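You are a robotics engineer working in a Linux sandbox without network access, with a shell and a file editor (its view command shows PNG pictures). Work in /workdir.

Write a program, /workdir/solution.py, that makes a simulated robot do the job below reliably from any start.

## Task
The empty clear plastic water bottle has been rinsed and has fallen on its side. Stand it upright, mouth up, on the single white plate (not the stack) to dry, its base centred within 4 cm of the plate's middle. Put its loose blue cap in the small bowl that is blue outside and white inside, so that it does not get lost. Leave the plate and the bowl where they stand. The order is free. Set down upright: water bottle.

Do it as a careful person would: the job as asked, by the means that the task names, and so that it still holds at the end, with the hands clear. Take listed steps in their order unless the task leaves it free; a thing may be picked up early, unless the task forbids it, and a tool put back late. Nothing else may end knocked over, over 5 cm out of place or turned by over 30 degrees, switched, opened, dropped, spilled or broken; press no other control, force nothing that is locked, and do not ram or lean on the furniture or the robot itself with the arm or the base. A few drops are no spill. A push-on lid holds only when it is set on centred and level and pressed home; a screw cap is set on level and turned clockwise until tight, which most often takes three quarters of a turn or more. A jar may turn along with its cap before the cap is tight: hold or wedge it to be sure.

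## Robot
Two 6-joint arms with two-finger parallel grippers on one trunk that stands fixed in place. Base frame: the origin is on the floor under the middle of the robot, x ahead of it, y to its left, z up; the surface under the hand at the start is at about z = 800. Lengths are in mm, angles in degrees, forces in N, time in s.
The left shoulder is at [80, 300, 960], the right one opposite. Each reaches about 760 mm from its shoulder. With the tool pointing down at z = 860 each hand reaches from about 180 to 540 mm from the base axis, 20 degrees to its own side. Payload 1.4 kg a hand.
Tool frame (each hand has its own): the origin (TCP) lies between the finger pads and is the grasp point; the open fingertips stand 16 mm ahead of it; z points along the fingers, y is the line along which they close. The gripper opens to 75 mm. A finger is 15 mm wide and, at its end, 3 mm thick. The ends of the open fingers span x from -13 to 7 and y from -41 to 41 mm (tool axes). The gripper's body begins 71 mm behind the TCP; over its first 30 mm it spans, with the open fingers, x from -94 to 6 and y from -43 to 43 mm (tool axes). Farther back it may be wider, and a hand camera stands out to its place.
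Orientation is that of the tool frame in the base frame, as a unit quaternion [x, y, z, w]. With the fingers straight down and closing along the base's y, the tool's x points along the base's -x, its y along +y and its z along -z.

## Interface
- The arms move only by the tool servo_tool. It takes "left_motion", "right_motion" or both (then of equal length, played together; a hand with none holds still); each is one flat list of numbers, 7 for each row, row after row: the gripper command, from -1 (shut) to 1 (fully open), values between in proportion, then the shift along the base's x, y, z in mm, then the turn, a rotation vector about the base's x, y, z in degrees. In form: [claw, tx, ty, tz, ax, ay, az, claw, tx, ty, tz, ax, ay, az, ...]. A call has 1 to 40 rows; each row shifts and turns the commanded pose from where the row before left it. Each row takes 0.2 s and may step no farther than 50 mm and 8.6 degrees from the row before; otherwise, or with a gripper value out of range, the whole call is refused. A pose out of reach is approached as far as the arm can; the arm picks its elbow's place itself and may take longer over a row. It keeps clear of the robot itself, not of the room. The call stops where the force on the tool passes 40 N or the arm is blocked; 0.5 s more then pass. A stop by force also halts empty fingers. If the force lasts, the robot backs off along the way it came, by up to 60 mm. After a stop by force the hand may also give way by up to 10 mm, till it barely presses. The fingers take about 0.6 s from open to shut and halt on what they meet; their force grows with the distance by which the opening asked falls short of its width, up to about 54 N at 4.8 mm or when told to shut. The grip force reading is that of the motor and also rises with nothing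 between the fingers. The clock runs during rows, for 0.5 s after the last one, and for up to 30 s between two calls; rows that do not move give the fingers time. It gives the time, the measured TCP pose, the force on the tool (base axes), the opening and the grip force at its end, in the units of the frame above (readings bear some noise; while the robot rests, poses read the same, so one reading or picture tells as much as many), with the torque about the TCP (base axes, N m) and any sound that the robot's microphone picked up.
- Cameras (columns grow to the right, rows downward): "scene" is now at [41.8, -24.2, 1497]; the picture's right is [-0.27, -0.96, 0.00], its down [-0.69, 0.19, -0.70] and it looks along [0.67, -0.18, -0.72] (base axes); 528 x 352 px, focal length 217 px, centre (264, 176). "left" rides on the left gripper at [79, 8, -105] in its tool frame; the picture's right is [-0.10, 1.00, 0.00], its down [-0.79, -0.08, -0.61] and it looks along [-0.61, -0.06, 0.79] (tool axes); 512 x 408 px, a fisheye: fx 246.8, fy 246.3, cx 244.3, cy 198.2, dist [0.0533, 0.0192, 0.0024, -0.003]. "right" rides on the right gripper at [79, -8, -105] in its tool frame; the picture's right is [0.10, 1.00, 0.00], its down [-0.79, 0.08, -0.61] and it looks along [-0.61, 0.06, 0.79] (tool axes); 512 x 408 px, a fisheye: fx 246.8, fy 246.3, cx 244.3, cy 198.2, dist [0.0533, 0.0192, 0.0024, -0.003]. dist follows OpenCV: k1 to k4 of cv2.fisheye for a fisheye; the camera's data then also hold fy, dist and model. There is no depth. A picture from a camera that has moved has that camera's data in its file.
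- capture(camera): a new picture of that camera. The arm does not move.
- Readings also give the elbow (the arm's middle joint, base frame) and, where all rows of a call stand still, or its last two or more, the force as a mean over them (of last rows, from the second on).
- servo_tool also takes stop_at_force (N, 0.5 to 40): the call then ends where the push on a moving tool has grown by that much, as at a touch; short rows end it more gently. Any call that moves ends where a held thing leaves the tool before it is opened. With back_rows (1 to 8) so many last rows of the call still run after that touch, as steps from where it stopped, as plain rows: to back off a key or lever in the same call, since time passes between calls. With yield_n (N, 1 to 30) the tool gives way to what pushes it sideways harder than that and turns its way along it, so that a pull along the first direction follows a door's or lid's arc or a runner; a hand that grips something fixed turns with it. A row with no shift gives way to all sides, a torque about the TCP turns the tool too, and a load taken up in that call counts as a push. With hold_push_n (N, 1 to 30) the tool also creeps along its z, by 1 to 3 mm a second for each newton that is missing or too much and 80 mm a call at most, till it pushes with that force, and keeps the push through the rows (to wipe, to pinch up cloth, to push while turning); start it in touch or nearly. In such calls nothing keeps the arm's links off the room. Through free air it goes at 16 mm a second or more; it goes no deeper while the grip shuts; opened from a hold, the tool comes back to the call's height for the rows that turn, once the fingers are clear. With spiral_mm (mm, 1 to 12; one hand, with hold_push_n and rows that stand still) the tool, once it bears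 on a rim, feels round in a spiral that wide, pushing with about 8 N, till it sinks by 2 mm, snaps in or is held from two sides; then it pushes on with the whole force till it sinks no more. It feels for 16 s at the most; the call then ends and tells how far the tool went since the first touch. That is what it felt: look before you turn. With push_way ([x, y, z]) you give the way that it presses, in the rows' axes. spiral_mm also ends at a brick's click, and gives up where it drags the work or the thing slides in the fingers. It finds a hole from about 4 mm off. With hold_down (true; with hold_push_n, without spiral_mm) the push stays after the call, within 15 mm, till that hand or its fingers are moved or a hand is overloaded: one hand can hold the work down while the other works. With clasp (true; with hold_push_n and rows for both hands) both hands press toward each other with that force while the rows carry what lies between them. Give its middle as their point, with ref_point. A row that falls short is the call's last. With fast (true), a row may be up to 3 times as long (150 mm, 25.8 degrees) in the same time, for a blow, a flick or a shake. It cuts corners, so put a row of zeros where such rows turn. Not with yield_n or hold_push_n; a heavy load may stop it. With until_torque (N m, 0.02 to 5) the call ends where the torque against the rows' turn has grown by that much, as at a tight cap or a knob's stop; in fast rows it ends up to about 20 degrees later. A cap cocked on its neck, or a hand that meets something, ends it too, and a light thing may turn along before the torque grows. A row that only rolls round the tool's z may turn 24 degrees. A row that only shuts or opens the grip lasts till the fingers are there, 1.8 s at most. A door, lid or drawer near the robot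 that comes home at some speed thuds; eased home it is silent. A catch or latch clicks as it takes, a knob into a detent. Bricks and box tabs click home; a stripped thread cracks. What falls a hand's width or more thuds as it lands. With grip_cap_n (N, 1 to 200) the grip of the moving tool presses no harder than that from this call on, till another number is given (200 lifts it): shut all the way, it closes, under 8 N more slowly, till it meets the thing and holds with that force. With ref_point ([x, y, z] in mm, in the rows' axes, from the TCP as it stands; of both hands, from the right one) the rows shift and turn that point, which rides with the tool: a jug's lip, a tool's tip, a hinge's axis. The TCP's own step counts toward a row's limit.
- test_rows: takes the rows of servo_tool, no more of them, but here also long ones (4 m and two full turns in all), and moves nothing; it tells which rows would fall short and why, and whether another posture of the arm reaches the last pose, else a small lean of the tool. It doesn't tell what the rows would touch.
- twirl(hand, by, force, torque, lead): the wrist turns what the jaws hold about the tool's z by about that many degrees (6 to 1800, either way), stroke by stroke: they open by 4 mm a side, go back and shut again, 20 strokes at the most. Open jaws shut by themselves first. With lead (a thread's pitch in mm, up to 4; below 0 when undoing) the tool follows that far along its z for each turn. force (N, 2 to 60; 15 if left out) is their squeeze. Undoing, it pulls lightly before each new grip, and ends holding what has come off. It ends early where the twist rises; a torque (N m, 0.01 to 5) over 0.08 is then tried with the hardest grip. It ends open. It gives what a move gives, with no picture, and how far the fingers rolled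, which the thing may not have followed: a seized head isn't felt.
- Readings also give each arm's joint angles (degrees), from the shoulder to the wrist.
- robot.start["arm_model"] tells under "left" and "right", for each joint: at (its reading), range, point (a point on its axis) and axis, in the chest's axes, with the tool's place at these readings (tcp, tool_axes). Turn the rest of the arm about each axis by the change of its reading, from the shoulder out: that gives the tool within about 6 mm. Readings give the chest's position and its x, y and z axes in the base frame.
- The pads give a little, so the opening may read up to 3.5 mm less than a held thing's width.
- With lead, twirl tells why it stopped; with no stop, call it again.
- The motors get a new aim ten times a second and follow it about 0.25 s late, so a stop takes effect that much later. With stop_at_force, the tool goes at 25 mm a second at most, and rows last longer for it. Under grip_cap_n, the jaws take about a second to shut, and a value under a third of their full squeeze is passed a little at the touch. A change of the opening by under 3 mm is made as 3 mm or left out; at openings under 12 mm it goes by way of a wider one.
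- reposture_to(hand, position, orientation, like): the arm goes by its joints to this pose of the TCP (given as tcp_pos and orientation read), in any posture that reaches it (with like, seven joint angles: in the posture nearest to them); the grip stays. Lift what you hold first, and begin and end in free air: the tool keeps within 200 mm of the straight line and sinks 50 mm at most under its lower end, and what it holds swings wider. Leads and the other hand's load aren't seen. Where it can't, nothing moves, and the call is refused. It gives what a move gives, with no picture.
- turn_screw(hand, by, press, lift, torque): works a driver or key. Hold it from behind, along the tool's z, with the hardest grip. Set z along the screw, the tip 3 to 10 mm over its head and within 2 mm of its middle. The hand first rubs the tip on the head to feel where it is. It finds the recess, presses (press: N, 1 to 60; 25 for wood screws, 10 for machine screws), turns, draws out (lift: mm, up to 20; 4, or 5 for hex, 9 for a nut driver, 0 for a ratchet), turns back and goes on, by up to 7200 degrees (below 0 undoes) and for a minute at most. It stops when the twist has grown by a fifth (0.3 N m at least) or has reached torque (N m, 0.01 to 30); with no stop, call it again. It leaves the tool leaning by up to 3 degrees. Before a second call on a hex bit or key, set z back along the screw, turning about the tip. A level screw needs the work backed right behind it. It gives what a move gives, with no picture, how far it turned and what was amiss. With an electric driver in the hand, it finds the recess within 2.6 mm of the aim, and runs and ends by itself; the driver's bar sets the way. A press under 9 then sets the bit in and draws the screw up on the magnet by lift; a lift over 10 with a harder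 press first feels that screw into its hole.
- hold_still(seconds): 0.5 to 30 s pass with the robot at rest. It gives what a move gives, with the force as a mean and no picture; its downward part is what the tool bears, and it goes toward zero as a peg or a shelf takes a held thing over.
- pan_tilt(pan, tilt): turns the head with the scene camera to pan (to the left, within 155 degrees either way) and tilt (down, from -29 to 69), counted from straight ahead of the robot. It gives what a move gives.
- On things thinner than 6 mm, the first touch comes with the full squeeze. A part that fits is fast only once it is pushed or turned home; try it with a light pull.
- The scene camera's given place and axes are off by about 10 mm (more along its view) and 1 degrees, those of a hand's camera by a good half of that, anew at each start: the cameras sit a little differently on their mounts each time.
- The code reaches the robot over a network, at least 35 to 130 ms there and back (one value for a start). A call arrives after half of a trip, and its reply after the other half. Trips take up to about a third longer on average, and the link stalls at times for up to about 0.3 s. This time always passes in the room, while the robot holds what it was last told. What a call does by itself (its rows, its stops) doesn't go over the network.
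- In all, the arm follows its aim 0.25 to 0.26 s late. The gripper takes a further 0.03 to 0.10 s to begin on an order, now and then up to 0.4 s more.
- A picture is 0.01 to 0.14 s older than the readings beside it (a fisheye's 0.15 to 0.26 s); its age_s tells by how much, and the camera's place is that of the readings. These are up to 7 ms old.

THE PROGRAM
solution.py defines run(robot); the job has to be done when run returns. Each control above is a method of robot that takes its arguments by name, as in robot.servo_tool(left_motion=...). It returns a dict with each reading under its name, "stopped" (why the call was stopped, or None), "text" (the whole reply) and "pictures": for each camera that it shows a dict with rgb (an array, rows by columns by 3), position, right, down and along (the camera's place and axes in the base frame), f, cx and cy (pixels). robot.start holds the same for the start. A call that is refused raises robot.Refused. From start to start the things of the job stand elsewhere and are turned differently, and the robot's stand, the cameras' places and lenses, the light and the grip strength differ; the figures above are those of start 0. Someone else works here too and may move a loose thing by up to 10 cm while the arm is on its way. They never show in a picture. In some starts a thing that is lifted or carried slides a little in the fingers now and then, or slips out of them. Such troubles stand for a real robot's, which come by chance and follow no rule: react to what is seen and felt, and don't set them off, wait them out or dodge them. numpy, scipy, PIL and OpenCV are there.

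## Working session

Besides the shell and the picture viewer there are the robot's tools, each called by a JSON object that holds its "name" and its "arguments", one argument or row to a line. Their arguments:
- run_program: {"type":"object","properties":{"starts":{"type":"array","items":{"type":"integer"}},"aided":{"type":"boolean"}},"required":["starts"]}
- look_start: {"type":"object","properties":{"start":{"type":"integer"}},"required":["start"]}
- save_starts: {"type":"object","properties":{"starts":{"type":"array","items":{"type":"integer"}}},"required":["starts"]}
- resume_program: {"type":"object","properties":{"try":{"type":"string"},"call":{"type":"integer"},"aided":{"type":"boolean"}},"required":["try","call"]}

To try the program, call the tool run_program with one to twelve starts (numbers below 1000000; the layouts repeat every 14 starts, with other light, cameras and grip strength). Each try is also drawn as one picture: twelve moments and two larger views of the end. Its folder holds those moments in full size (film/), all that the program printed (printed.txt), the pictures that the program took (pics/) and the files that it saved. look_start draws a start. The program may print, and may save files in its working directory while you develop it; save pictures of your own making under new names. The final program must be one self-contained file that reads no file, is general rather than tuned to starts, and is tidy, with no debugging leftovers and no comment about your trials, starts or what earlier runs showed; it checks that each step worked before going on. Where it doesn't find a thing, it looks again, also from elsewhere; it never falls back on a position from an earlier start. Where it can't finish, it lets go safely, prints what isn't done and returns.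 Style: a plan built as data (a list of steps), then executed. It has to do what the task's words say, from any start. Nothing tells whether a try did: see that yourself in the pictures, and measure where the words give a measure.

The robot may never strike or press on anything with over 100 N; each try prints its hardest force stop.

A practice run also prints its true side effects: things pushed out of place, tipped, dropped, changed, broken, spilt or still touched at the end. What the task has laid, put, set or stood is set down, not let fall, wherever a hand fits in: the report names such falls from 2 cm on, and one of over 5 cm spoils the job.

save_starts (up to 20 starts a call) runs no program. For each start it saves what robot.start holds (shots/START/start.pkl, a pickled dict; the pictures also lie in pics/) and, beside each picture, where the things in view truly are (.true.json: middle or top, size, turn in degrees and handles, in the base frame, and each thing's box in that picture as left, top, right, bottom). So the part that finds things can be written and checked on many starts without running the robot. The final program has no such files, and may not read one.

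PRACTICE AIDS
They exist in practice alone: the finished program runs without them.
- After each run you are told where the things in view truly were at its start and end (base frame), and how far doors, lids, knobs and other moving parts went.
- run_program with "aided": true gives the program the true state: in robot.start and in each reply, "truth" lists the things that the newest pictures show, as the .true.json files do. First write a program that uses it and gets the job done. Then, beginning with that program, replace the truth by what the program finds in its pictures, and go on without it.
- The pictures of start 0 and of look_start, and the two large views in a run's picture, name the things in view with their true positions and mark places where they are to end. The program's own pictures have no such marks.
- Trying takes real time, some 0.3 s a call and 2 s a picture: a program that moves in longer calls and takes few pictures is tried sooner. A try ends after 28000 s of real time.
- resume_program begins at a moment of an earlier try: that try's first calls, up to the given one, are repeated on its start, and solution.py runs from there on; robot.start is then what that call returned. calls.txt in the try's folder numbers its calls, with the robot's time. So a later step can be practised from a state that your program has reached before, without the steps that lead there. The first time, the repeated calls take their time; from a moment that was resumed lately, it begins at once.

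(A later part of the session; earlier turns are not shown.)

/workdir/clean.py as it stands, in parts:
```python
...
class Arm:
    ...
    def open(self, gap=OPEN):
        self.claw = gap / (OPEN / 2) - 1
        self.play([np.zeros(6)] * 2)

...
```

View /workdir/runs/015_start69/film.png

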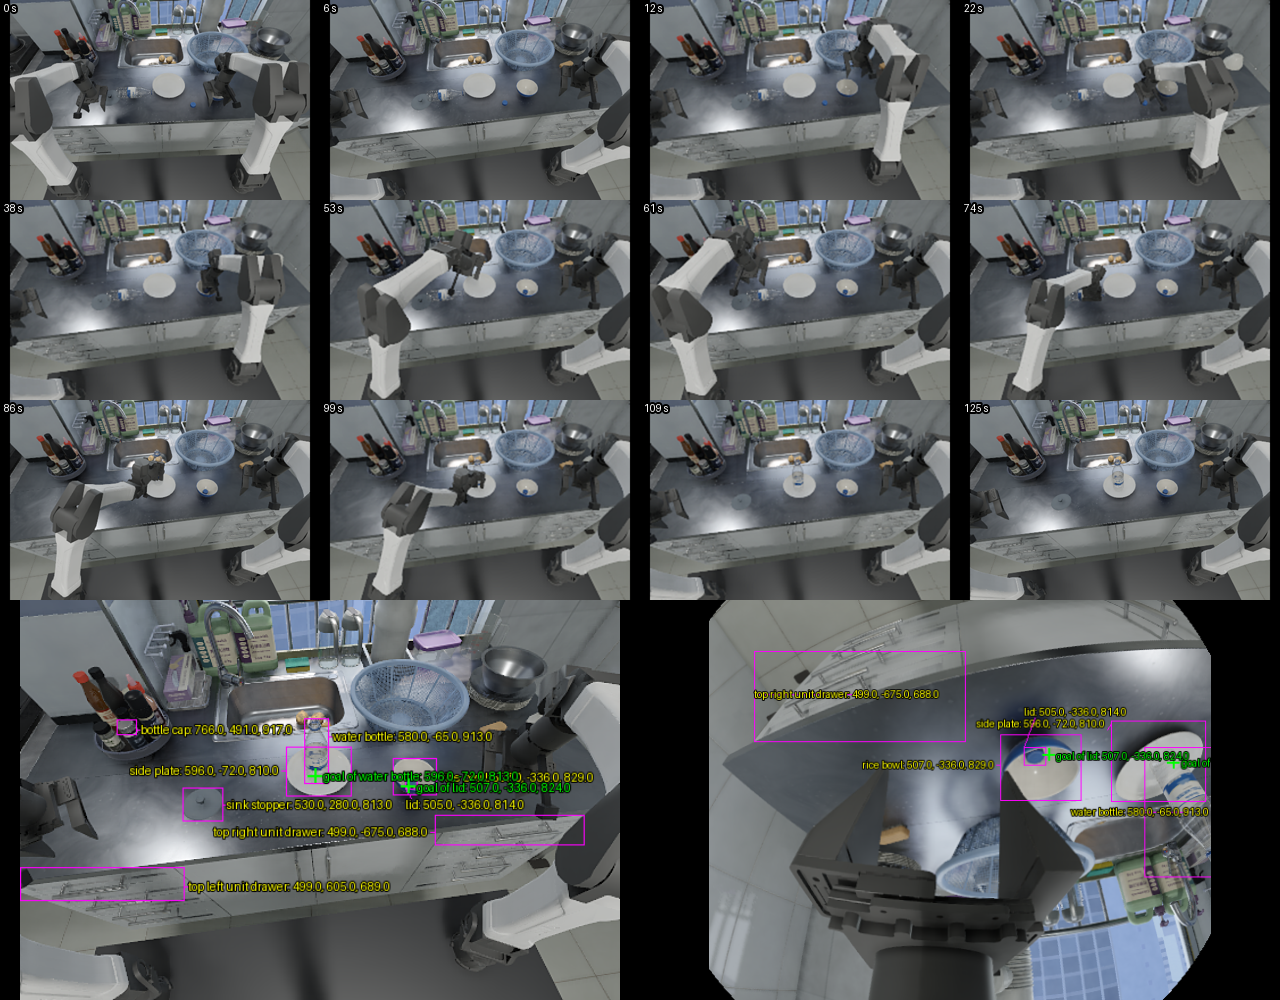

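View /workdir/runs/015_start76/film.png

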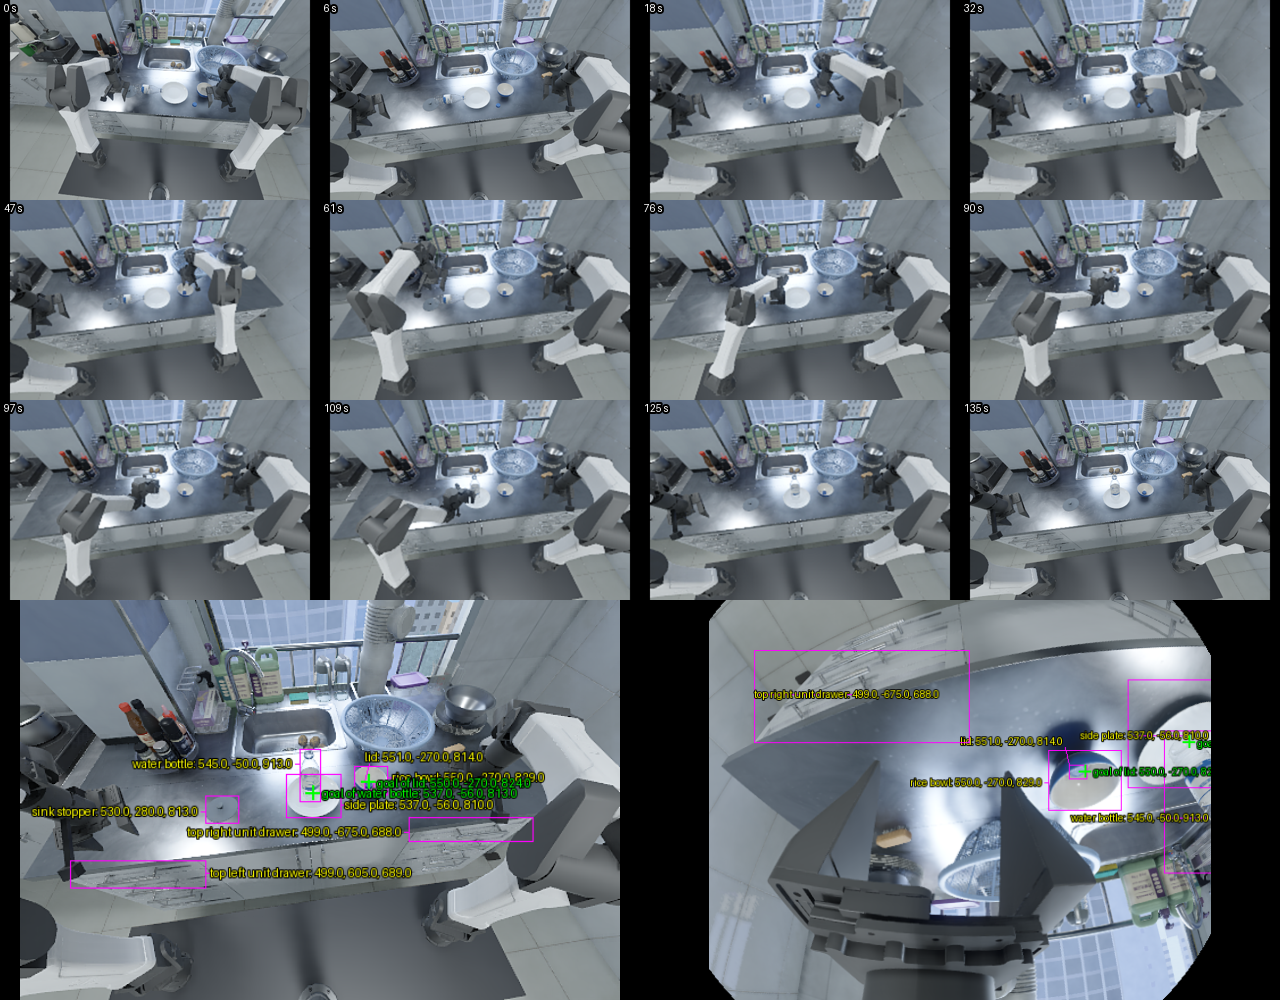

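{"name": "run_program", "arguments": {
  "starts": [93,80,83,84,85,86,87,88,89,90,91,94],
  "aided": false
}}

```text
start 93: the simulator could not run this start; take another

start 80: the program ran to its end; ended at 116 s after 64 calls; force stops 0; side effects: none; picture: runs/016_start80/film.png
truly, at the start (base frame, mm): water bottle middle [519.0, 126.0, 850.0], turned -44.0 degrees; side plate middle [488.0, 27.0, 810.0], turned -137.0 degrees; lid middle [450.0, -200.0, 806.0], turned -90.0 degrees; rice bowl middle [446.0, -320.0, 829.0], turned -154.0 degrees; sink stopper middle [530.0, 280.0, 813.0], turned 0.0 degrees; top left unit drawer middle [499.0, 605.0, 689.0], slid to 0.0 (shut 0.0, open 273.0); sesame oil bottle middle [766.0, 491.0, 870.0], turned -30.0 degrees; bottle cap middle [766.0, 491.0, 917.0], turned -30.0 degrees; blue colander middle [801.0, -396.0, 860.0], turned -90.0 degrees; top right unit drawer middle [499.0, -675.0, 688.0], slid to 0.0 (shut 0.0, open 273.0); vinegar bottle middle [821.0, 449.0, 880.0], turned -20.0 degrees
truly, at the end (base frame, mm): water bottle middle [489.0, 31.0, 913.0], turned -29.0 degrees; side plate middle [488.0, 27.0, 810.0], turned -137.0 degrees; lid middle [442.0, -320.0, 814.0], turned -67.0 degrees; rice bowl middle [446.0, -320.0, 829.0], turned -154.0 degrees; sink stopper middle [530.0, 280.0, 813.0], turned 0.0 degrees; top left unit drawer middle [499.0, 605.0, 689.0], slid to 0.0 (shut 0.0, open 273.0); top right unit drawer middle [499.0, -675.0, 688.0], slid to 0.0 (shut 0.0, open 273.0); bottle cap middle [766.0, 491.0, 917.0], turned -30.0 degrees
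truly, parts that move: top left unit drawer slides from 0 (shut) to 273 (open) mm: 0 at the start, 0 to 0 on the way, 0 at the end; top right unit drawer slides from 0 (shut) to 273 (open) mm: 0 at the start, 0 to 0 on the way, 0 at the end; right sink cupboard door turns from 0 (shut) to 108 (open) degrees: 0 at the start, 0 to 0 on the way, 0 at the end; left sink cupboard door turns from 0 (shut) to 108 (open) degrees: 0 at the start, 0 to 0 on the way, 0 at the end
Done: the bottle stands on the plate and the cap is in the bowl.

start 83: the program ran to its end; ended at 125 s after 67 calls; force stops 0; side effects: none; picture: runs/016_start83/film.png
truly, at the start (base frame, mm): water bottle middle [536.0, 125.0, 832.0], turned 173.0 degrees; side plate middle [596.0, -72.0, 810.0], turned 94.0 degrees; lid middle [450.0, -200.0, 806.0], turned -90.0 degrees; rice bowl middle [507.0, -336.0, 829.0], turned 178.0 degrees; sink stopper middle [530.0, 280.0, 813.0], turned 0.0 degrees; top left unit drawer middle [499.0, 605.0, 689.0], slid to 0.0 (shut 0.0, open 273.0); blue colander middle [801.0, -396.0, 860.0], turned -90.0 degrees; sesame oil bottle middle [766.0, 491.0, 870.0], turned -30.0 degrees; bottle cap middle [766.0, 491.0, 917.0], turned -30.0 degrees; top right unit drawer middle [499.0, -675.0, 688.0], slid to 0.0 (shut 0.0, open 273.0)
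truly, at the end (base frame, mm): water bottle middle [583.0, -66.0, 913.0], turned -70.0 degrees; side plate middle [596.0, -72.0, 810.0], turned 94.0 degrees; lid middle [507.0, -337.0, 814.0], turned -106.0 degrees; rice bowl middle [507.0, -336.0, 829.0], turned 178.0 degrees; sink stopper middle [530.0, 280.0, 813.0], turned 0.0 degrees; top left unit drawer middle [499.0, 605.0, 689.0], slid to 0.0 (shut 0.0, open 273.0); top right unit drawer middle [499.0, -675.0, 688.0], slid to 0.0 (shut 0.0, open 273.0); bottle cap middle [766.0, 491.0, 917.0], turned -30.0 degrees
truly, parts that move: top left unit drawer slides from 0 (shut) to 273 (open) mm: 0 at the start, 0 to 0 on the way, 0 at the end; top right unit drawer slides from 0 (shut) to 273 (open) mm: 0 at the start, 0 to 0 on the way, 0 at the end; right sink cupboard door turns from 0 (shut) to 108 (open) degrees: 0 at the start, 0 to 0 on the way, 0 at the end; second right unit drawer slides from 0 (shut) to 273 (open) mm: 0 at the start, 0 to 0 on the way, 0 at the end; left sink cupboard door turns from 0 (shut) to 108 (open) degrees: 0 at the start, 0 to 0 on the way, 0 at the end
Done: the bottle stands on the plate and the cap is in the bowl.

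start 84: the program ran to its end; ended at 125 s after 67 calls; force stops 0; side effects: none; picture: runs/016_start84/film.png
truly, at the start (base frame, mm): water bottle middle [530.0, 135.0, 837.0], turned -111.0 degrees; side plate middle [489.0, -22.0, 810.0], turned 6.0 degrees; lid middle [450.0, -200.0, 806.0], turned -90.0 degrees; rice bowl middle [455.0, -305.0, 829.0], turned -83.0 degrees; sink stopper middle [530.0, 280.0, 813.0], turned 0.0 degrees; top left unit drawer middle [499.0, 605.0, 689.0], slid to 0.0 (shut 0.0, open 273.0); sesame oil bottle middle [766.0, 491.0, 870.0], turned -30.0 degrees; bottle cap middle [766.0, 491.0, 917.0], turned -30.0 degrees; blue colander middle [801.0, -396.0, 860.0], turned -90.0 degrees; top right unit drawer middle [499.0, -675.0, 688.0], slid to 0.0 (shut 0.0, open 273.0); vinegar bottle middle [821.0, 449.0, 880.0], turned -20.0 degrees
truly, at the end (base frame, mm): water bottle middle [488.0, -17.0, 913.0], turned -51.0 degrees; side plate middle [489.0, -22.0, 810.0], turned 6.0 degrees; lid middle [461.0, -305.0, 814.0], turned -48.0 degrees; rice bowl middle [455.0, -305.0, 829.0], turned -83.0 degrees; sink stopper middle [530.0, 280.0, 813.0], turned 0.0 degrees; top left unit drawer middle [499.0, 605.0, 689.0], slid to 0.0 (shut 0.0, open 273.0); top right unit drawer middle [499.0, -675.0, 688.0], slid to 0.0 (shut 0.0, open 273.0); bottle cap middle [766.0, 491.0, 917.0], turned -30.0 degrees
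truly, parts that move: top left unit drawer slides from 0 (shut) to 273 (open) mm: 0 at the start, 0 to 0 on the way, 0 at the end; top right unit drawer slides from 0 (shut) to 273 (open) mm: 0 at the start, 0 to 0 on the way, 0 at the end; right sink cupboard door turns from 0 (shut) to 108 (open) degrees: 0 at the start, 0 to 0 on the way, 0 at the end; left sink cupboard door turns from 0 (shut) to 108 (open) degrees: 0 at the start, 0 to 0 on the way, 0 at the end
Done: the bottle stands on the plate and the cap is in the bowl.

start 85: the program ran to its end; ended at 127 s after 68 calls; force stops 0; side effects: none; picture: runs/016_start85/film.png
truly, at the start (base frame, mm): water bottle middle [535.0, 103.0, 843.0], turned 141.0 degrees; side plate middle [538.0, 46.0, 810.0], turned 144.0 degrees; lid middle [450.0, -200.0, 806.0], turned -90.0 degrees; rice bowl middle [481.0, -373.0, 829.0], turned -103.0 degrees; sink stopper middle [530.0, 280.0, 813.0], turned 0.0 degrees; top left unit drawer middle [499.0, 605.0, 689.0], slid to 0.0 (shut 0.0, open 273.0); sesame oil bottle middle [766.0, 491.0, 870.0], turned -30.0 degrees; bottle cap middle [766.0, 491.0, 917.0], turned -30.0 degrees; blue colander middle [801.0, -396.0, 860.0], turned -90.0 degrees; top right unit drawer middle [499.0, -675.0, 688.0], slid to 0.0 (shut 0.0, open 273.0); vinegar bottle middle [821.0, 449.0, 880.0], turned -20.0 degrees
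truly, at the end (base frame, mm): water bottle middle [550.0, 44.0, 913.0], turned -66.0 degrees; side plate middle [538.0, 46.0, 810.0], turned 144.0 degrees; lid middle [482.0, -373.0, 814.0], turned -114.0 degrees; rice bowl middle [481.0, -373.0, 829.0], turned -103.0 degrees; sink stopper middle [530.0, 280.0, 813.0], turned 0.0 degrees; top left unit drawer middle [499.0, 605.0, 689.0], slid to 0.0 (shut 0.0, open 273.0); top right unit drawer middle [499.0, -675.0, 688.0], slid to 0.0 (shut 0.0, open 273.0); bottle cap middle [766.0, 491.0, 917.0], turned -30.0 degrees
truly, parts that move: top left unit drawer slides from 0 (shut) to 273 (open) mm: 0 at the start, 0 to 0 on the way, 0 at the end; top right unit drawer slides from 0 (shut) to 273 (open) mm: 0 at the start, 0 to 0 on the way, 0 at the end; right sink cupboard door turns from 0 (shut) to 108 (open) degrees: 0 at the start, 0 to 0 on the way, 0 at the end; second right unit drawer slides from 0 (shut) to 273 (open) mm: 0 at the start, 0 to 0 on the way, 0 at the end; left sink cupboard door turns from 0 (shut) to 108 (open) degrees: 0 at the start, 0 to 0 on the way, 0 at the end
Done: the bottle stands on the plate and the cap is in the bowl.

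start 86: the program ran to its end; ended at 137 s after 74 calls; force stops 0; side effects: none; picture: runs/016_start86/film.png
truly, at the start (base frame, mm): water bottle middle [580.0, 96.0, 841.0], turned -164.0 degrees; side plate middle [601.0, -49.0, 810.0], turned -46.0 degrees; lid middle [500.0, -250.0, 806.0], turned -90.0 degrees; rice bowl middle [528.0, -425.0, 829.0], turned -19.0 degrees; sink stopper middle [580.0, 230.0, 813.0], turned 0.0 degrees; top left unit drawer middle [549.0, 555.0, 689.0], slid to 0.0 (shut 0.0, open 273.0); sesame oil bottle middle [816.0, 441.0, 870.0], turned -30.0 degrees; bottle cap middle [816.0, 441.0, 917.0], turned -30.0 degrees; second left unit drawer middle [549.0, 555.0, 555.0], slid to 0.0 (shut 0.0, open 273.0)
truly, at the end (base frame, mm): water bottle middle [601.0, -45.0, 913.0], turned -67.0 degrees; side plate middle [601.0, -49.0, 810.0], turned -47.0 degrees; lid middle [522.0, -424.0, 814.0], turned -114.0 degrees; rice bowl middle [528.0, -425.0, 829.0], turned -19.0 degrees; sink stopper middle [580.0, 230.0, 813.0], turned 0.0 degrees; top left unit drawer middle [549.0, 555.0, 689.0], slid to 0.0 (shut 0.0, open 273.0)
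truly, parts that move: top left unit drawer slides from 0 (shut) to 273 (open) mm: 0 at the start, 0 to 0 on the way, 0 at the end; second left unit drawer slides from 0 (shut) to 273 (open) mm: 0 at the start, 0 to 0 on the way, 0 at the end; top right unit drawer slides from 0 (shut) to 273 (open) mm: 0 at the start, 0 to 0 on the way, 0 at the end; right sink cupboard door turns from 0 (shut) to 108 (open) degrees: 0 at the start, 0 to 0 on the way, 0 at the end; second right unit drawer slides from 0 (shut) to 273 (open) mm: 0 at the start, 0 to 0 on the way, 0 at the end; left sink cupboard door turns from 0 (shut) to 108 (open) degrees: 0 at the start, 0 to 0 on the way, 0 at the end
Done: the bottle stands on the plate and the cap is in the bowl.

start 87: the program ran to its end; ended at 126 s after 71 calls; force stops 0; side effects: none; picture: runs/016_start87/film.png
truly, at the start (base frame, mm): water bottle middle [485.0, 132.0, 834.0], turned 176.0 degrees; side plate middle [434.0, -56.0, 810.0], turned -98.0 degrees; lid middle [400.0, -200.0, 806.0], turned -90.0 degrees; rice bowl middle [472.0, -295.0, 829.0], turned 179.0 degrees; sink stopper middle [480.0, 280.0, 813.0], turned 0.0 degrees; top left unit drawer middle [449.0, 605.0, 689.0], slid to 0.0 (shut 0.0, open 273.0); blue colander middle [751.0, -396.0, 860.0], turned -90.0 degrees; sesame oil bottle middle [716.0, 491.0, 870.0], turned -30.0 degrees; bottle cap middle [716.0, 491.0, 917.0], turned -30.0 degrees; vinegar bottle middle [771.0, 449.0, 880.0], turned -20.0 degrees; bottle cap middle [771.0, 449.0, 954.0], turned -20.0 degrees; chilli oil bottle middle [763.0, 506.0, 877.0], turned -50.0 degrees; bottle cap middle [763.0, 506.0, 930.0], turned -50.0 degrees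; top right unit drawer middle [449.0, -675.0, 688.0], slid to 0.0 (shut 0.0, open 273.0); jar lid middle [738.0, 578.0, 902.0], turned -90.0 degrees; nail brush middle [630.0, -670.0, 817.0], turned -75.0 degrees
truly, at the end (base frame, mm): water bottle middle [435.0, -49.0, 913.0], turned -61.0 degrees; side plate middle [434.0, -56.0, 810.0], turned -98.0 degrees; lid middle [473.0, -296.0, 814.0], turned -117.0 degrees; rice bowl middle [472.0, -295.0, 829.0], turned 179.0 degrees; sink stopper middle [480.0, 280.0, 813.0], turned 0.0 degrees; top left unit drawer middle [449.0, 605.0, 689.0], slid to 0.0 (shut 0.0, open 273.0); bottle cap middle [716.0, 491.0, 917.0], turned -30.0 degrees; sesame oil bottle middle [716.0, 491.0, 870.0], turned -30.0 degrees; top right unit drawer middle [449.0, -675.0, 688.0], slid to 0.0 (shut 0.0, open 273.0); nail brush middle [630.0, -670.0, 817.0], turned -75.0 degrees; jar lid middle [738.0, 578.0, 902.0], turned -90.0 degrees; bottle cap middle [771.0, 449.0, 954.0], turned -20.0 degrees; bottle cap middle [763.0, 506.0, 930.0], turned -50.0 degrees; blue colander middle [751.0, -396.0, 860.0], turned -90.0 degrees
truly, parts that move: top left unit drawer slides from 0 (shut) to 273 (open) mm: 0 at the start, 0 to 0 on the way, 0 at the end; top right unit drawer slides from 0 (shut) to 273 (open) mm: 0 at the start, 0 to 0 on the way, 0 at the end; right sink cupboard door turns from 0 (shut) to 108 (open) degrees: 0 at the start, 0 to 0 on the way, 0 at the end; left sink cupboard door turns from 0 (shut) to 108 (open) degrees: 0 at the start, 0 to 0 on the way, 0 at the end
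Done: the bottle stands on the plate and the cap is in the bowl.

start 88: the program ran to its end; ended at 125 s after 68 calls; force stops 0; side effects: none; picture: runs/016_start88/film.png
truly, at the start (base frame, mm): water bottle middle [530.0, 186.0, 840.0], turned -97.0 degrees; side plate middle [489.0, 40.0, 810.0], turned -84.0 degrees; lid middle [450.0, -150.0, 806.0], turned -90.0 degrees; rice bowl middle [508.0, -336.0, 829.0], turned -169.0 degrees; sink stopper middle [530.0, 330.0, 813.0], turned 0.0 degrees; top right unit drawer middle [499.0, -625.0, 688.0], slid to 0.0 (shut 0.0, open 273.0); blue colander middle [801.0, -346.0, 860.0], turned -90.0 degrees; top left unit drawer middle [499.0, 655.0, 689.0], slid to 0.0 (shut 0.0, open 273.0); nail brush middle [680.0, -620.0, 817.0], turned -75.0 degrees; sesame oil bottle middle [766.0, 541.0, 870.0], turned -30.0 degrees; bottle cap middle [766.0, 541.0, 917.0], turned -30.0 degrees
truly, at the end (base frame, mm): water bottle middle [486.0, 45.0, 913.0], turned -46.0 degrees; side plate middle [489.0, 40.0, 810.0], turned -84.0 degrees; lid middle [507.0, -336.0, 814.0], turned -107.0 degrees; rice bowl middle [508.0, -336.0, 829.0], turned -169.0 degrees; sink stopper middle [530.0, 330.0, 813.0], turned 0.0 degrees; top right unit drawer middle [499.0, -625.0, 688.0], slid to 0.0 (shut 0.0, open 273.0); top left unit drawer middle [499.0, 655.0, 689.0], slid to 0.0 (shut 0.0, open 273.0); nail brush middle [680.0, -620.0, 817.0], turned -75.0 degrees
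truly, parts that move: top right unit drawer slides from 0 (shut) to 273 (open) mm: 0 at the start, 0 to 0 on the way, 0 at the end; top left unit drawer slides from 0 (shut) to 273 (open) mm: 0 at the start, 0 to 0 on the way, 0 at the end; right sink cupboard door turns from 0 (shut) to 108 (open) degrees: 0 at the start, 0 to 0 on the way, 0 at the end; second right unit drawer slides from 0 (shut) to 273 (open) mm: 0 at the start, 0 to 0 on the way, 0 at the end; left sink cupboard door turns from 0 (shut) to 108 (open) degrees: 0 at the start, 0 to 0 on the way, 0 at the end
Done: the bottle stands on the plate and the cap is in the bowl.

start 89: the program ran to its end; ended at 130 s after 69 calls; force stops 0; side effects: none; picture: runs/016_start89/film.png
truly, at the start (base frame, mm): water bottle middle [538.0, 197.0, 844.0], turned -166.0 degrees; side plate middle [544.0, 57.0, 810.0], turned -160.0 degrees; lid middle [450.0, -150.0, 806.0], turned -90.0 degrees; rice bowl middle [493.0, -263.0, 829.0], turned -22.0 degrees; sink stopper middle [530.0, 330.0, 813.0], turned 0.0 degrees; top right unit drawer middle [499.0, -625.0, 688.0], slid to 0.0 (shut 0.0, open 273.0); blue colander middle [801.0, -346.0, 860.0], turned -90.0 degrees; top left unit drawer middle [499.0, 655.0, 689.0], slid to 0.0 (shut 0.0, open 273.0); nail brush middle [680.0, -620.0, 817.0], turned -75.0 degrees; sesame oil bottle middle [766.0, 541.0, 870.0], turned -30.0 degrees; bottle cap middle [766.0, 541.0, 917.0], turned -30.0 degrees
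truly, at the end (base frame, mm): water bottle middle [543.0, 63.0, 913.0], turned -46.0 degrees; side plate middle [544.0, 57.0, 810.0], turned -160.0 degrees; lid middle [488.0, -264.0, 814.0], turned -95.0 degrees; rice bowl middle [493.0, -263.0, 829.0], turned -22.0 degrees; sink stopper middle [530.0, 330.0, 813.0], turned 0.0 degrees; top right unit drawer middle [499.0, -625.0, 688.0], slid to 0.0 (shut 0.0, open 273.0); top left unit drawer middle [499.0, 655.0, 689.0], slid to 0.0 (shut 0.0, open 273.0); nail brush middle [680.0, -620.0, 817.0], turned -75.0 degrees
truly, parts that move: top right unit drawer slides from 0 (shut) to 273 (open) mm: 0 at the start, 0 to 0 on the way, 0 at the end; top left unit drawer slides from 0 (shut) to 273 (open) mm: 0 at the start, 0 to 0 on the way, 0 at the end; right sink cupboard door turns from 0 (shut) to 108 (open) degrees: 0 at the start, 0 to 0 on the way, 0 at the end; left sink cupboard door turns from 0 (shut) to 108 (open) degrees: 0 at the start, 0 to 0 on the way, 0 at the end
Done: the bottle stands on the plate and the cap is in the bowl.

start 90: the program ran to its end; ended at 133 s after 70 calls; force stops 0; side effects: none; picture: runs/016_start90/film.png
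truly, at the start (base frame, mm): water bottle middle [535.0, 132.0, 834.0], turned 176.0 degrees; side plate middle [537.0, -56.0, 810.0], turned -94.0 degrees; lid middle [450.0, -200.0, 806.0], turned -90.0 degrees; rice bowl middle [550.0, -270.0, 829.0], turned -90.0 degrees; sink stopper middle [530.0, 280.0, 813.0], turned 0.0 degrees; top left unit drawer middle [499.0, 605.0, 689.0], slid to 0.0 (shut 0.0, open 273.0); sesame oil bottle middle [766.0, 491.0, 870.0], turned -30.0 degrees; bottle cap middle [766.0, 491.0, 917.0], turned -30.0 degrees; blue colander middle [801.0, -396.0, 860.0], turned -90.0 degrees; top right unit drawer middle [499.0, -675.0, 688.0], slid to 0.0 (shut 0.0, open 273.0); vinegar bottle middle [821.0, 449.0, 880.0], turned -20.0 degrees
truly, at the end (base frame, mm): water bottle middle [548.0, -52.0, 913.0], turned -59.0 degrees; side plate middle [537.0, -56.0, 810.0], turned -94.0 degrees; lid middle [549.0, -271.0, 814.0], turned -101.0 degrees; rice bowl middle [550.0, -270.0, 829.0], turned -90.0 degrees; sink stopper middle [530.0, 280.0, 813.0], turned 0.0 degrees; top left unit drawer middle [499.0, 605.0, 689.0], slid to 0.0 (shut 0.0, open 273.0); top right unit drawer middle [499.0, -675.0, 688.0], slid to 0.0 (shut 0.0, open 273.0); bottle cap middle [766.0, 491.0, 917.0], turned -30.0 degrees
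truly, parts that move: top left unit drawer slides from 0 (shut) to 273 (open) mm: 0 at the start, 0 to 0 on the way, 0 at the end; top right unit drawer slides from 0 (shut) to 273 (open) mm: 0 at the start, 0 to 0 on the way, 0 at the end; right sink cupboard door turns from 0 (shut) to 108 (open) degrees: 0 at the start, 0 to 0 on the way, 0 at the end; left sink cupboard door turns from 0 (shut) to 108 (open) degrees: 0 at the start, 0 to 0 on the way, 0 at the end
Done: the bottle stands on the plate and the cap is in the bowl.

start 91: the program ran to its end; ended at 121 s after 67 calls; force stops 0; side effects: none; picture: runs/016_start91/film.png
truly, at the start (base frame, mm): water bottle middle [535.0, 112.0, 846.0], turned 135.0 degrees; side plate middle [532.0, 35.0, 810.0], turned 60.0 degrees; lid middle [450.0, -200.0, 806.0], turned -90.0 degrees; rice bowl middle [495.0, -325.0, 829.0], turned -37.0 degrees; sink stopper middle [530.0, 280.0, 813.0], turned 0.0 degrees; top left unit drawer middle [499.0, 605.0, 689.0], slid to 0.0 (shut 0.0, open 273.0); blue colander middle [801.0, -396.0, 860.0], turned -90.0 degrees; sesame oil bottle middle [766.0, 491.0, 870.0], turned -30.0 degrees; bottle cap middle [766.0, 491.0, 917.0], turned -30.0 degrees; top right unit drawer middle [499.0, -675.0, 688.0], slid to 0.0 (shut 0.0, open 273.0)
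truly, at the end (base frame, mm): water bottle middle [526.0, 35.0, 913.0], turned -75.0 degrees; side plate middle [532.0, 35.0, 810.0], turned 60.0 degrees; lid middle [495.0, -325.0, 814.0], turned -108.0 degrees; rice bowl middle [495.0, -325.0, 829.0], turned -37.0 degrees; sink stopper middle [530.0, 280.0, 813.0], turned 0.0 degrees; top left unit drawer middle [499.0, 605.0, 689.0], slid to 0.0 (shut 0.0, open 273.0); top right unit drawer middle [499.0, -675.0, 688.0], slid to 0.0 (shut 0.0, open 273.0); bottle cap middle [766.0, 491.0, 917.0], turned -30.0 degrees
truly, parts that move: top left unit drawer slides from 0 (shut) to 273 (open) mm: 0 at the start, 0 to 0 on the way, 0 at the end; top right unit drawer slides from 0 (shut) to 273 (open) mm: 0 at the start, 0 to 0 on the way, 0 at the end; right sink cupboard door turns from 0 (shut) to 108 (open) degrees: 0 at the start, 0 to 0 on the way, 0 at the end; second right unit drawer slides from 0 (shut) to 273 (open) mm: 0 at the start, 0 to 0 on the way, 0 at the end; left sink cupboard door turns from 0 (shut) to 108 (open) degrees: 0 at the start, 0 to 0 on the way, 0 at the end
Done: the bottle stands on the plate and the cap is in the bowl.

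start 94: the simulator could not run this start; take another
```

```bash
cd /workdir && cmp solution.py clean.py && echo "solution.py == clean.py" && for d in runs/016_*; do echo "$d: $(cat $d/printed.txt 2>/dev/null | tr '\n' '|')"; done
echo "setbacks printed:"; grep -l Setback runs/015_*/printed.txt runs/016_*/printed.txt
echo "sounds/stops in calls:"; grep -il -E "thud|crack|slip|left the tool|leaves the tool" runs/015_*/calls.txt runs/016_*/calls.txt; head -5 runs/016_start80/calls.txt | cut -c1-200
echo "file reads / truth use:"; grep -n -E "open\(|truth|pickle|imread|np\.load" solution.py
python - <<'E'
import numpy as np
from PIL import Image
import glob
d={80:((489,31),(488,27),(442,-320),(446,-320)),83:((583,-66),(596,-72),(507,-337),(507,-336)),84:((488,-17),(489,-22),(461,-305),(455,-305)),
85:((550,44),(538,46),(482,-373),(481,-373)),86:((601,-45),(601,-49),(522,-424),(528,-425)),87:((435,-49),(434,-56),(473,-296),(472,-295)),
88:((486,45),(489,40),(507,-336),(508,-336)),89:((543,63),(544,57),(488,-264),(493,-263)),90:((548,-52),(537,-56),(549,-271),(550,-270)),91:((526,35),(532,35),(495,-325),(495,-325))}
for k,(b,p,c,w) in d.items(): print(k,'bottle off plate centre %.1f'%np.hypot(*np.subtract(b,p)),' cap off bowl centre %.1f'%np.hypot(*np.subtract(c,w)))
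runs=[r for r in sorted(glob.glob('runs/015_*')+glob.glob('runs/016_*')) if glob.glob(r+'/film/*')]
print(len(runs), sorted(glob.glob(runs[-1]+'/film/*')))
E
```

```text
solution.py == clean.py
runs/016_start80: Done: the bottle stands on the plate and the cap is in the bowl.|
runs/016_start83: Done: the bottle stands on the plate and the cap is in the bowl.|
runs/016_start84: Done: the bottle stands on the plate and the cap is in the bowl.|
runs/016_start85: Done: the bottle stands on the plate and the cap is in the bowl.|
runs/016_start86: Done: the bottle stands on the plate and the cap is in the bowl.|
runs/016_start87: Done: the bottle stands on the plate and the cap is in the bowl.|
runs/016_start88: Done: the bottle stands on the plate and the cap is in the bowl.|
runs/016_start89: Done: the bottle stands on the plate and the cap is in the bowl.|
runs/016_start90: Done: the bottle stands on the plate and the cap is in the bowl.|
runs/016_start91: Done: the bottle stands on the plate and the cap is in the bowl.|
setbacks printed:
sounds/stops in calls:
1 2.6 s servo_tool
2 4.9 s servo_tool
3 6.0 s pan_tilt
4 6.1 s capture
5 12.3 s servo_tool
file reads / truth use:
690:    def open(self, gap=OPEN):
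1002:        self.use(arm).open(CAP_OPENING)
1036:        self.arm.open(CAP_RELEASE)
1038:        self.arm.open()
1060:        arm.open()
1144:        arm.open()
1170:            self.arm.open(OPEN if self.arm.load or self.arm.gap() > CAP_GAPS[1] else CAP_RELEASE)
1177:        self.arm.open()
80 bottle off plate centre 4.1  cap off bowl centre 4.0
83 bottle off plate centre 14.3  cap off bowl centre 1.0
84 bottle off plate centre 5.1  cap off bowl centre 6.0
85 bottle off plate centre 12.2  cap off bowl centre 1.0
86 bottle off plate centre 4.0  cap off bowl centre 6.1
87 bottle off plate centre 7.1  cap off bowl centre 1.4
88 bottle off plate centre 5.8  cap off bowl centre 1.0
89 bottle off plate centre 6.1  cap off bowl centre 5.1
90 bottle off plate centre 11.7  cap off bowl centre 1.4
91 bottle off plate centre 6.0  cap off bowl centre 0.0
22 ['runs/016_start91/film/00_0s.png', 'runs/016_start91/film/01_6s.png', 'runs/016_start91/film/02_17s.png', 'runs/016_start91/film/03_23s.png', 'runs/016_start91/film/04_34s.png', 'runs/016_start91/film/05_49s.png', 'runs/016_start91/film/06_65s.png', 'runs/016_start91/film/07_82s.png', 'runs/016_start91/film/08_89s.png', 'runs/016_start91/film/09_95s.png', 'runs/016_start91/film/10_109s.png', 'runs/016_start91/film/11_121s.png']
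```

View /workdir/runs/016_start80/film.png

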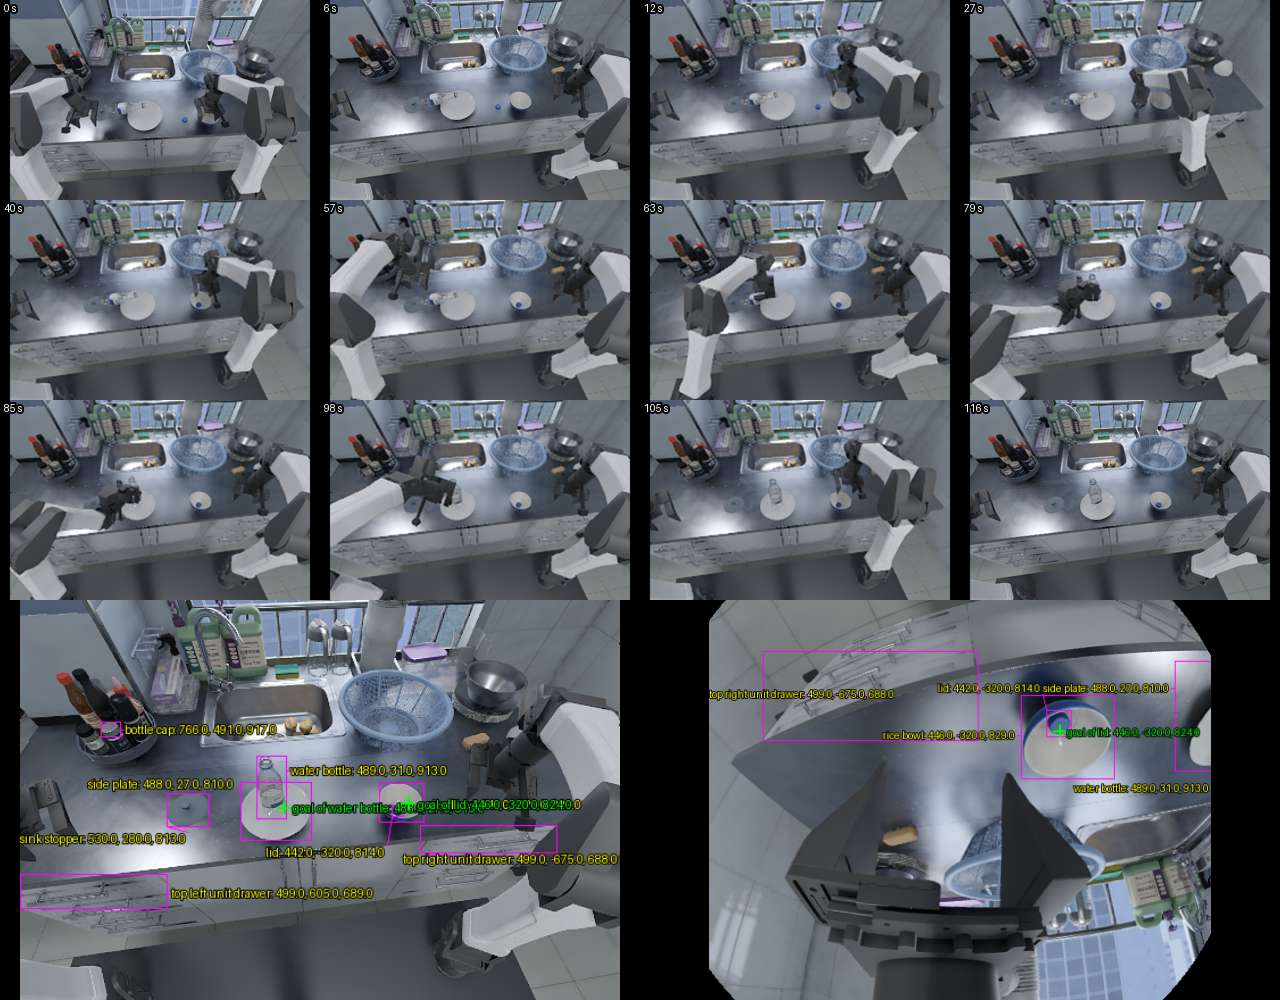

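```bash
cd /workdir && python - <<'E'
import glob, numpy as np
from PIL import Image, ImageDraw
runs=[r for r in sorted(glob.glob('runs/015_*')+glob.glob('runs/016_*')) if glob.glob(r+'/film/*')]
W,H=400,290
M=Image.new('RGB',(W*4,H*6))
for i,r in enumerate(runs):
    im=Image.open(sorted(glob.glob(r+'/film/*'))[-1]).convert('RGB')
    w,h=im.size
    c=im.crop((int(.33*w),int(.24*h),int(.76*w),int(.24*h+.43*w*H/W))).resize((W,H),Image.LANCZOS)
    ImageDraw.Draw(c).text((4,4),r.split('_')[-1],fill=(255,255,0))
    M.paste(c,((i%4)*W,(i//4)*H))
M.save('/tmp/ends.png'); print(im.size,M.size)
E
```

```text
(640, 400) (1600, 1740)
```

View /tmp/ends.png

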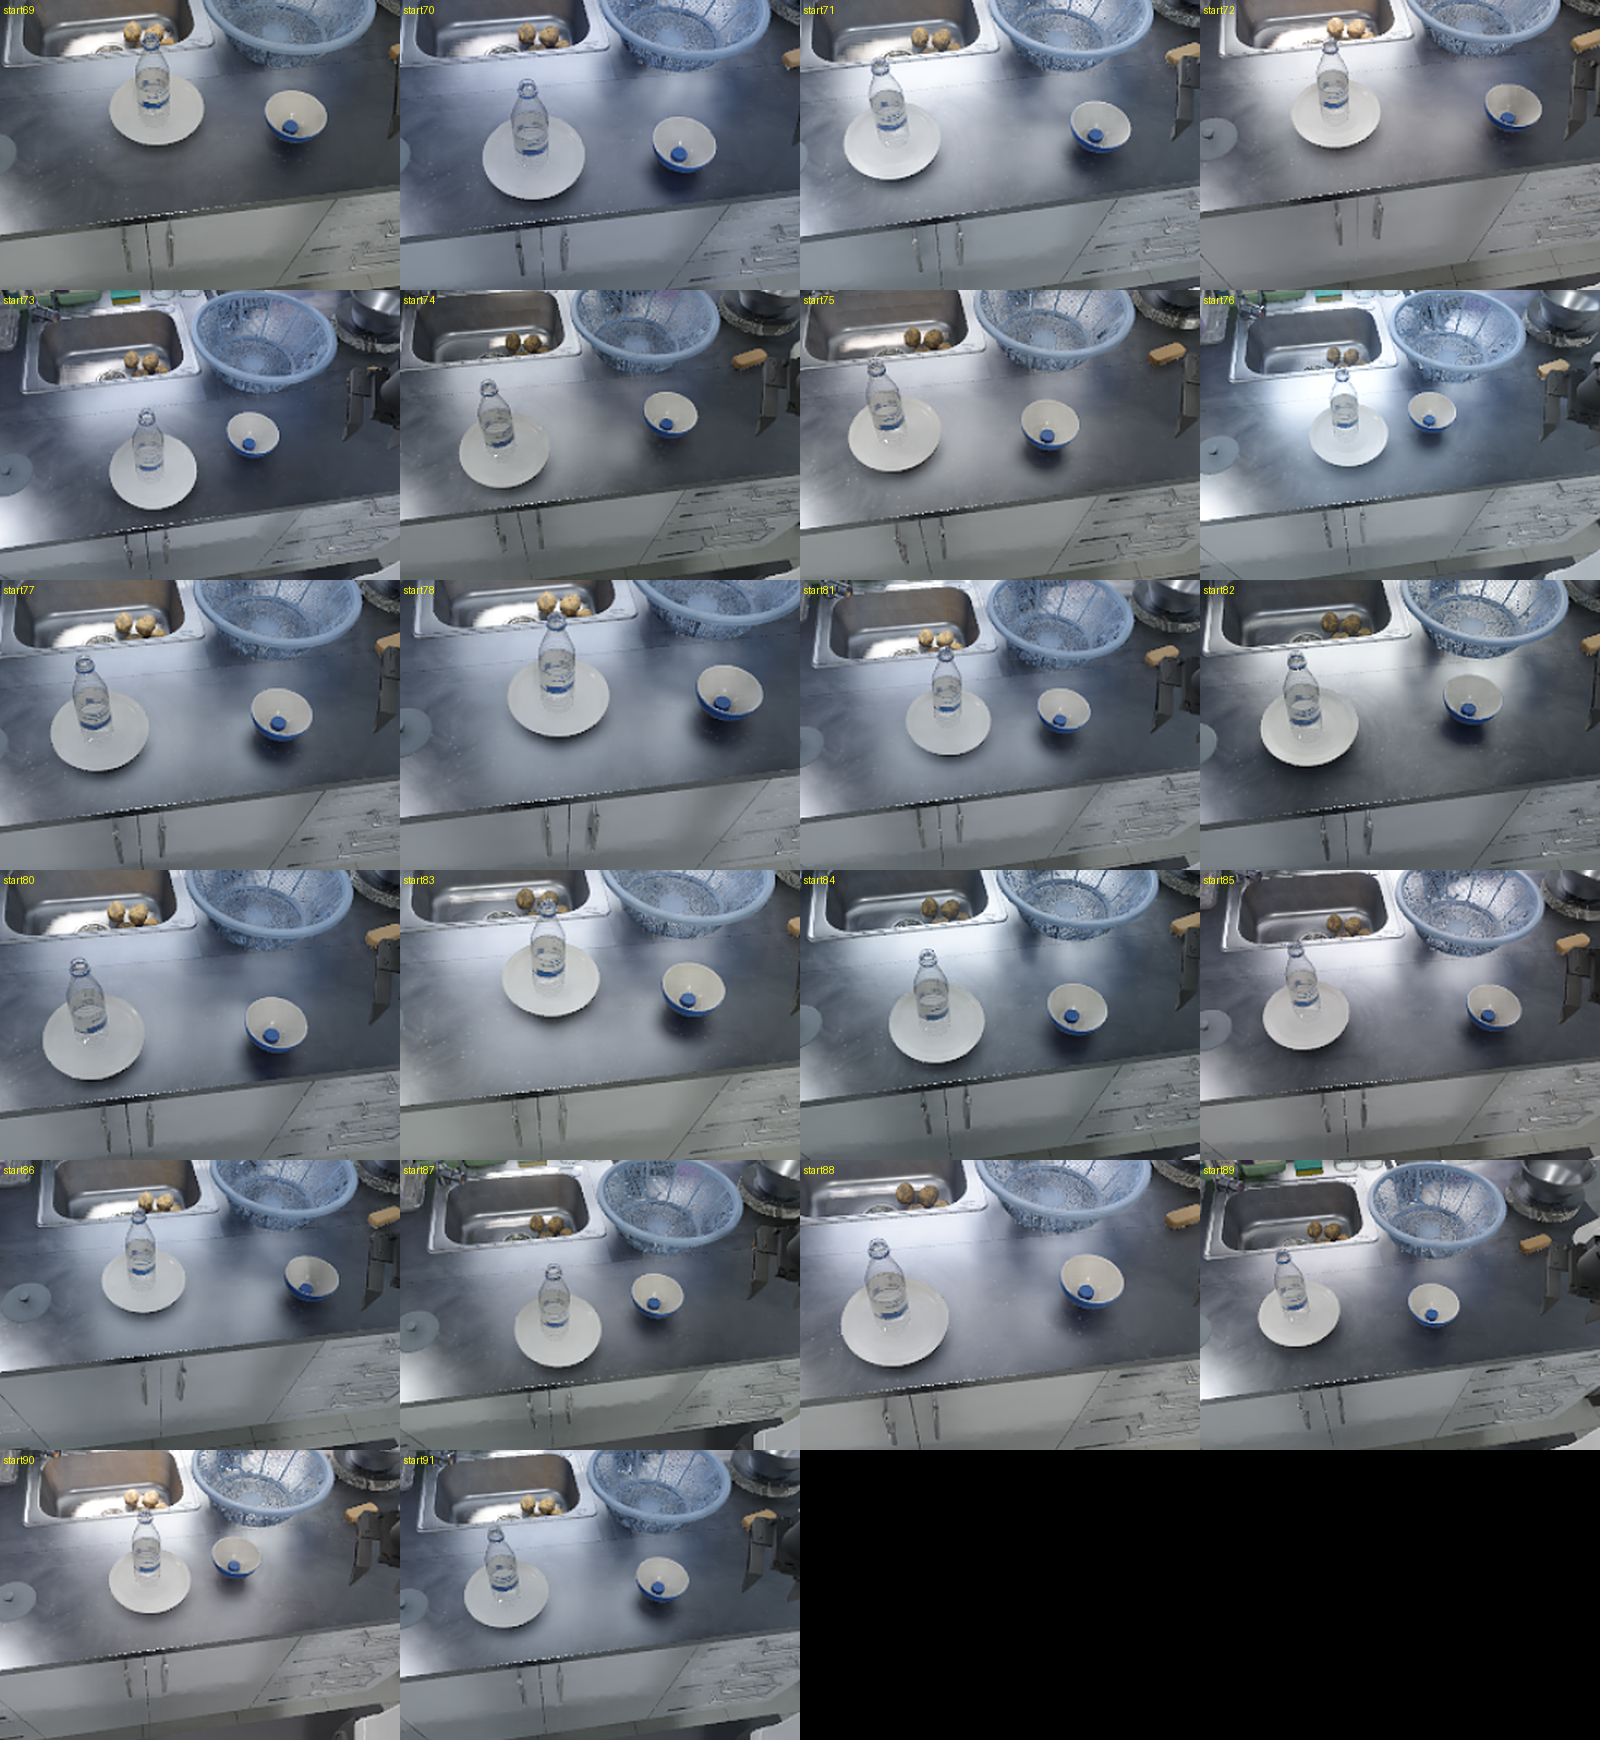

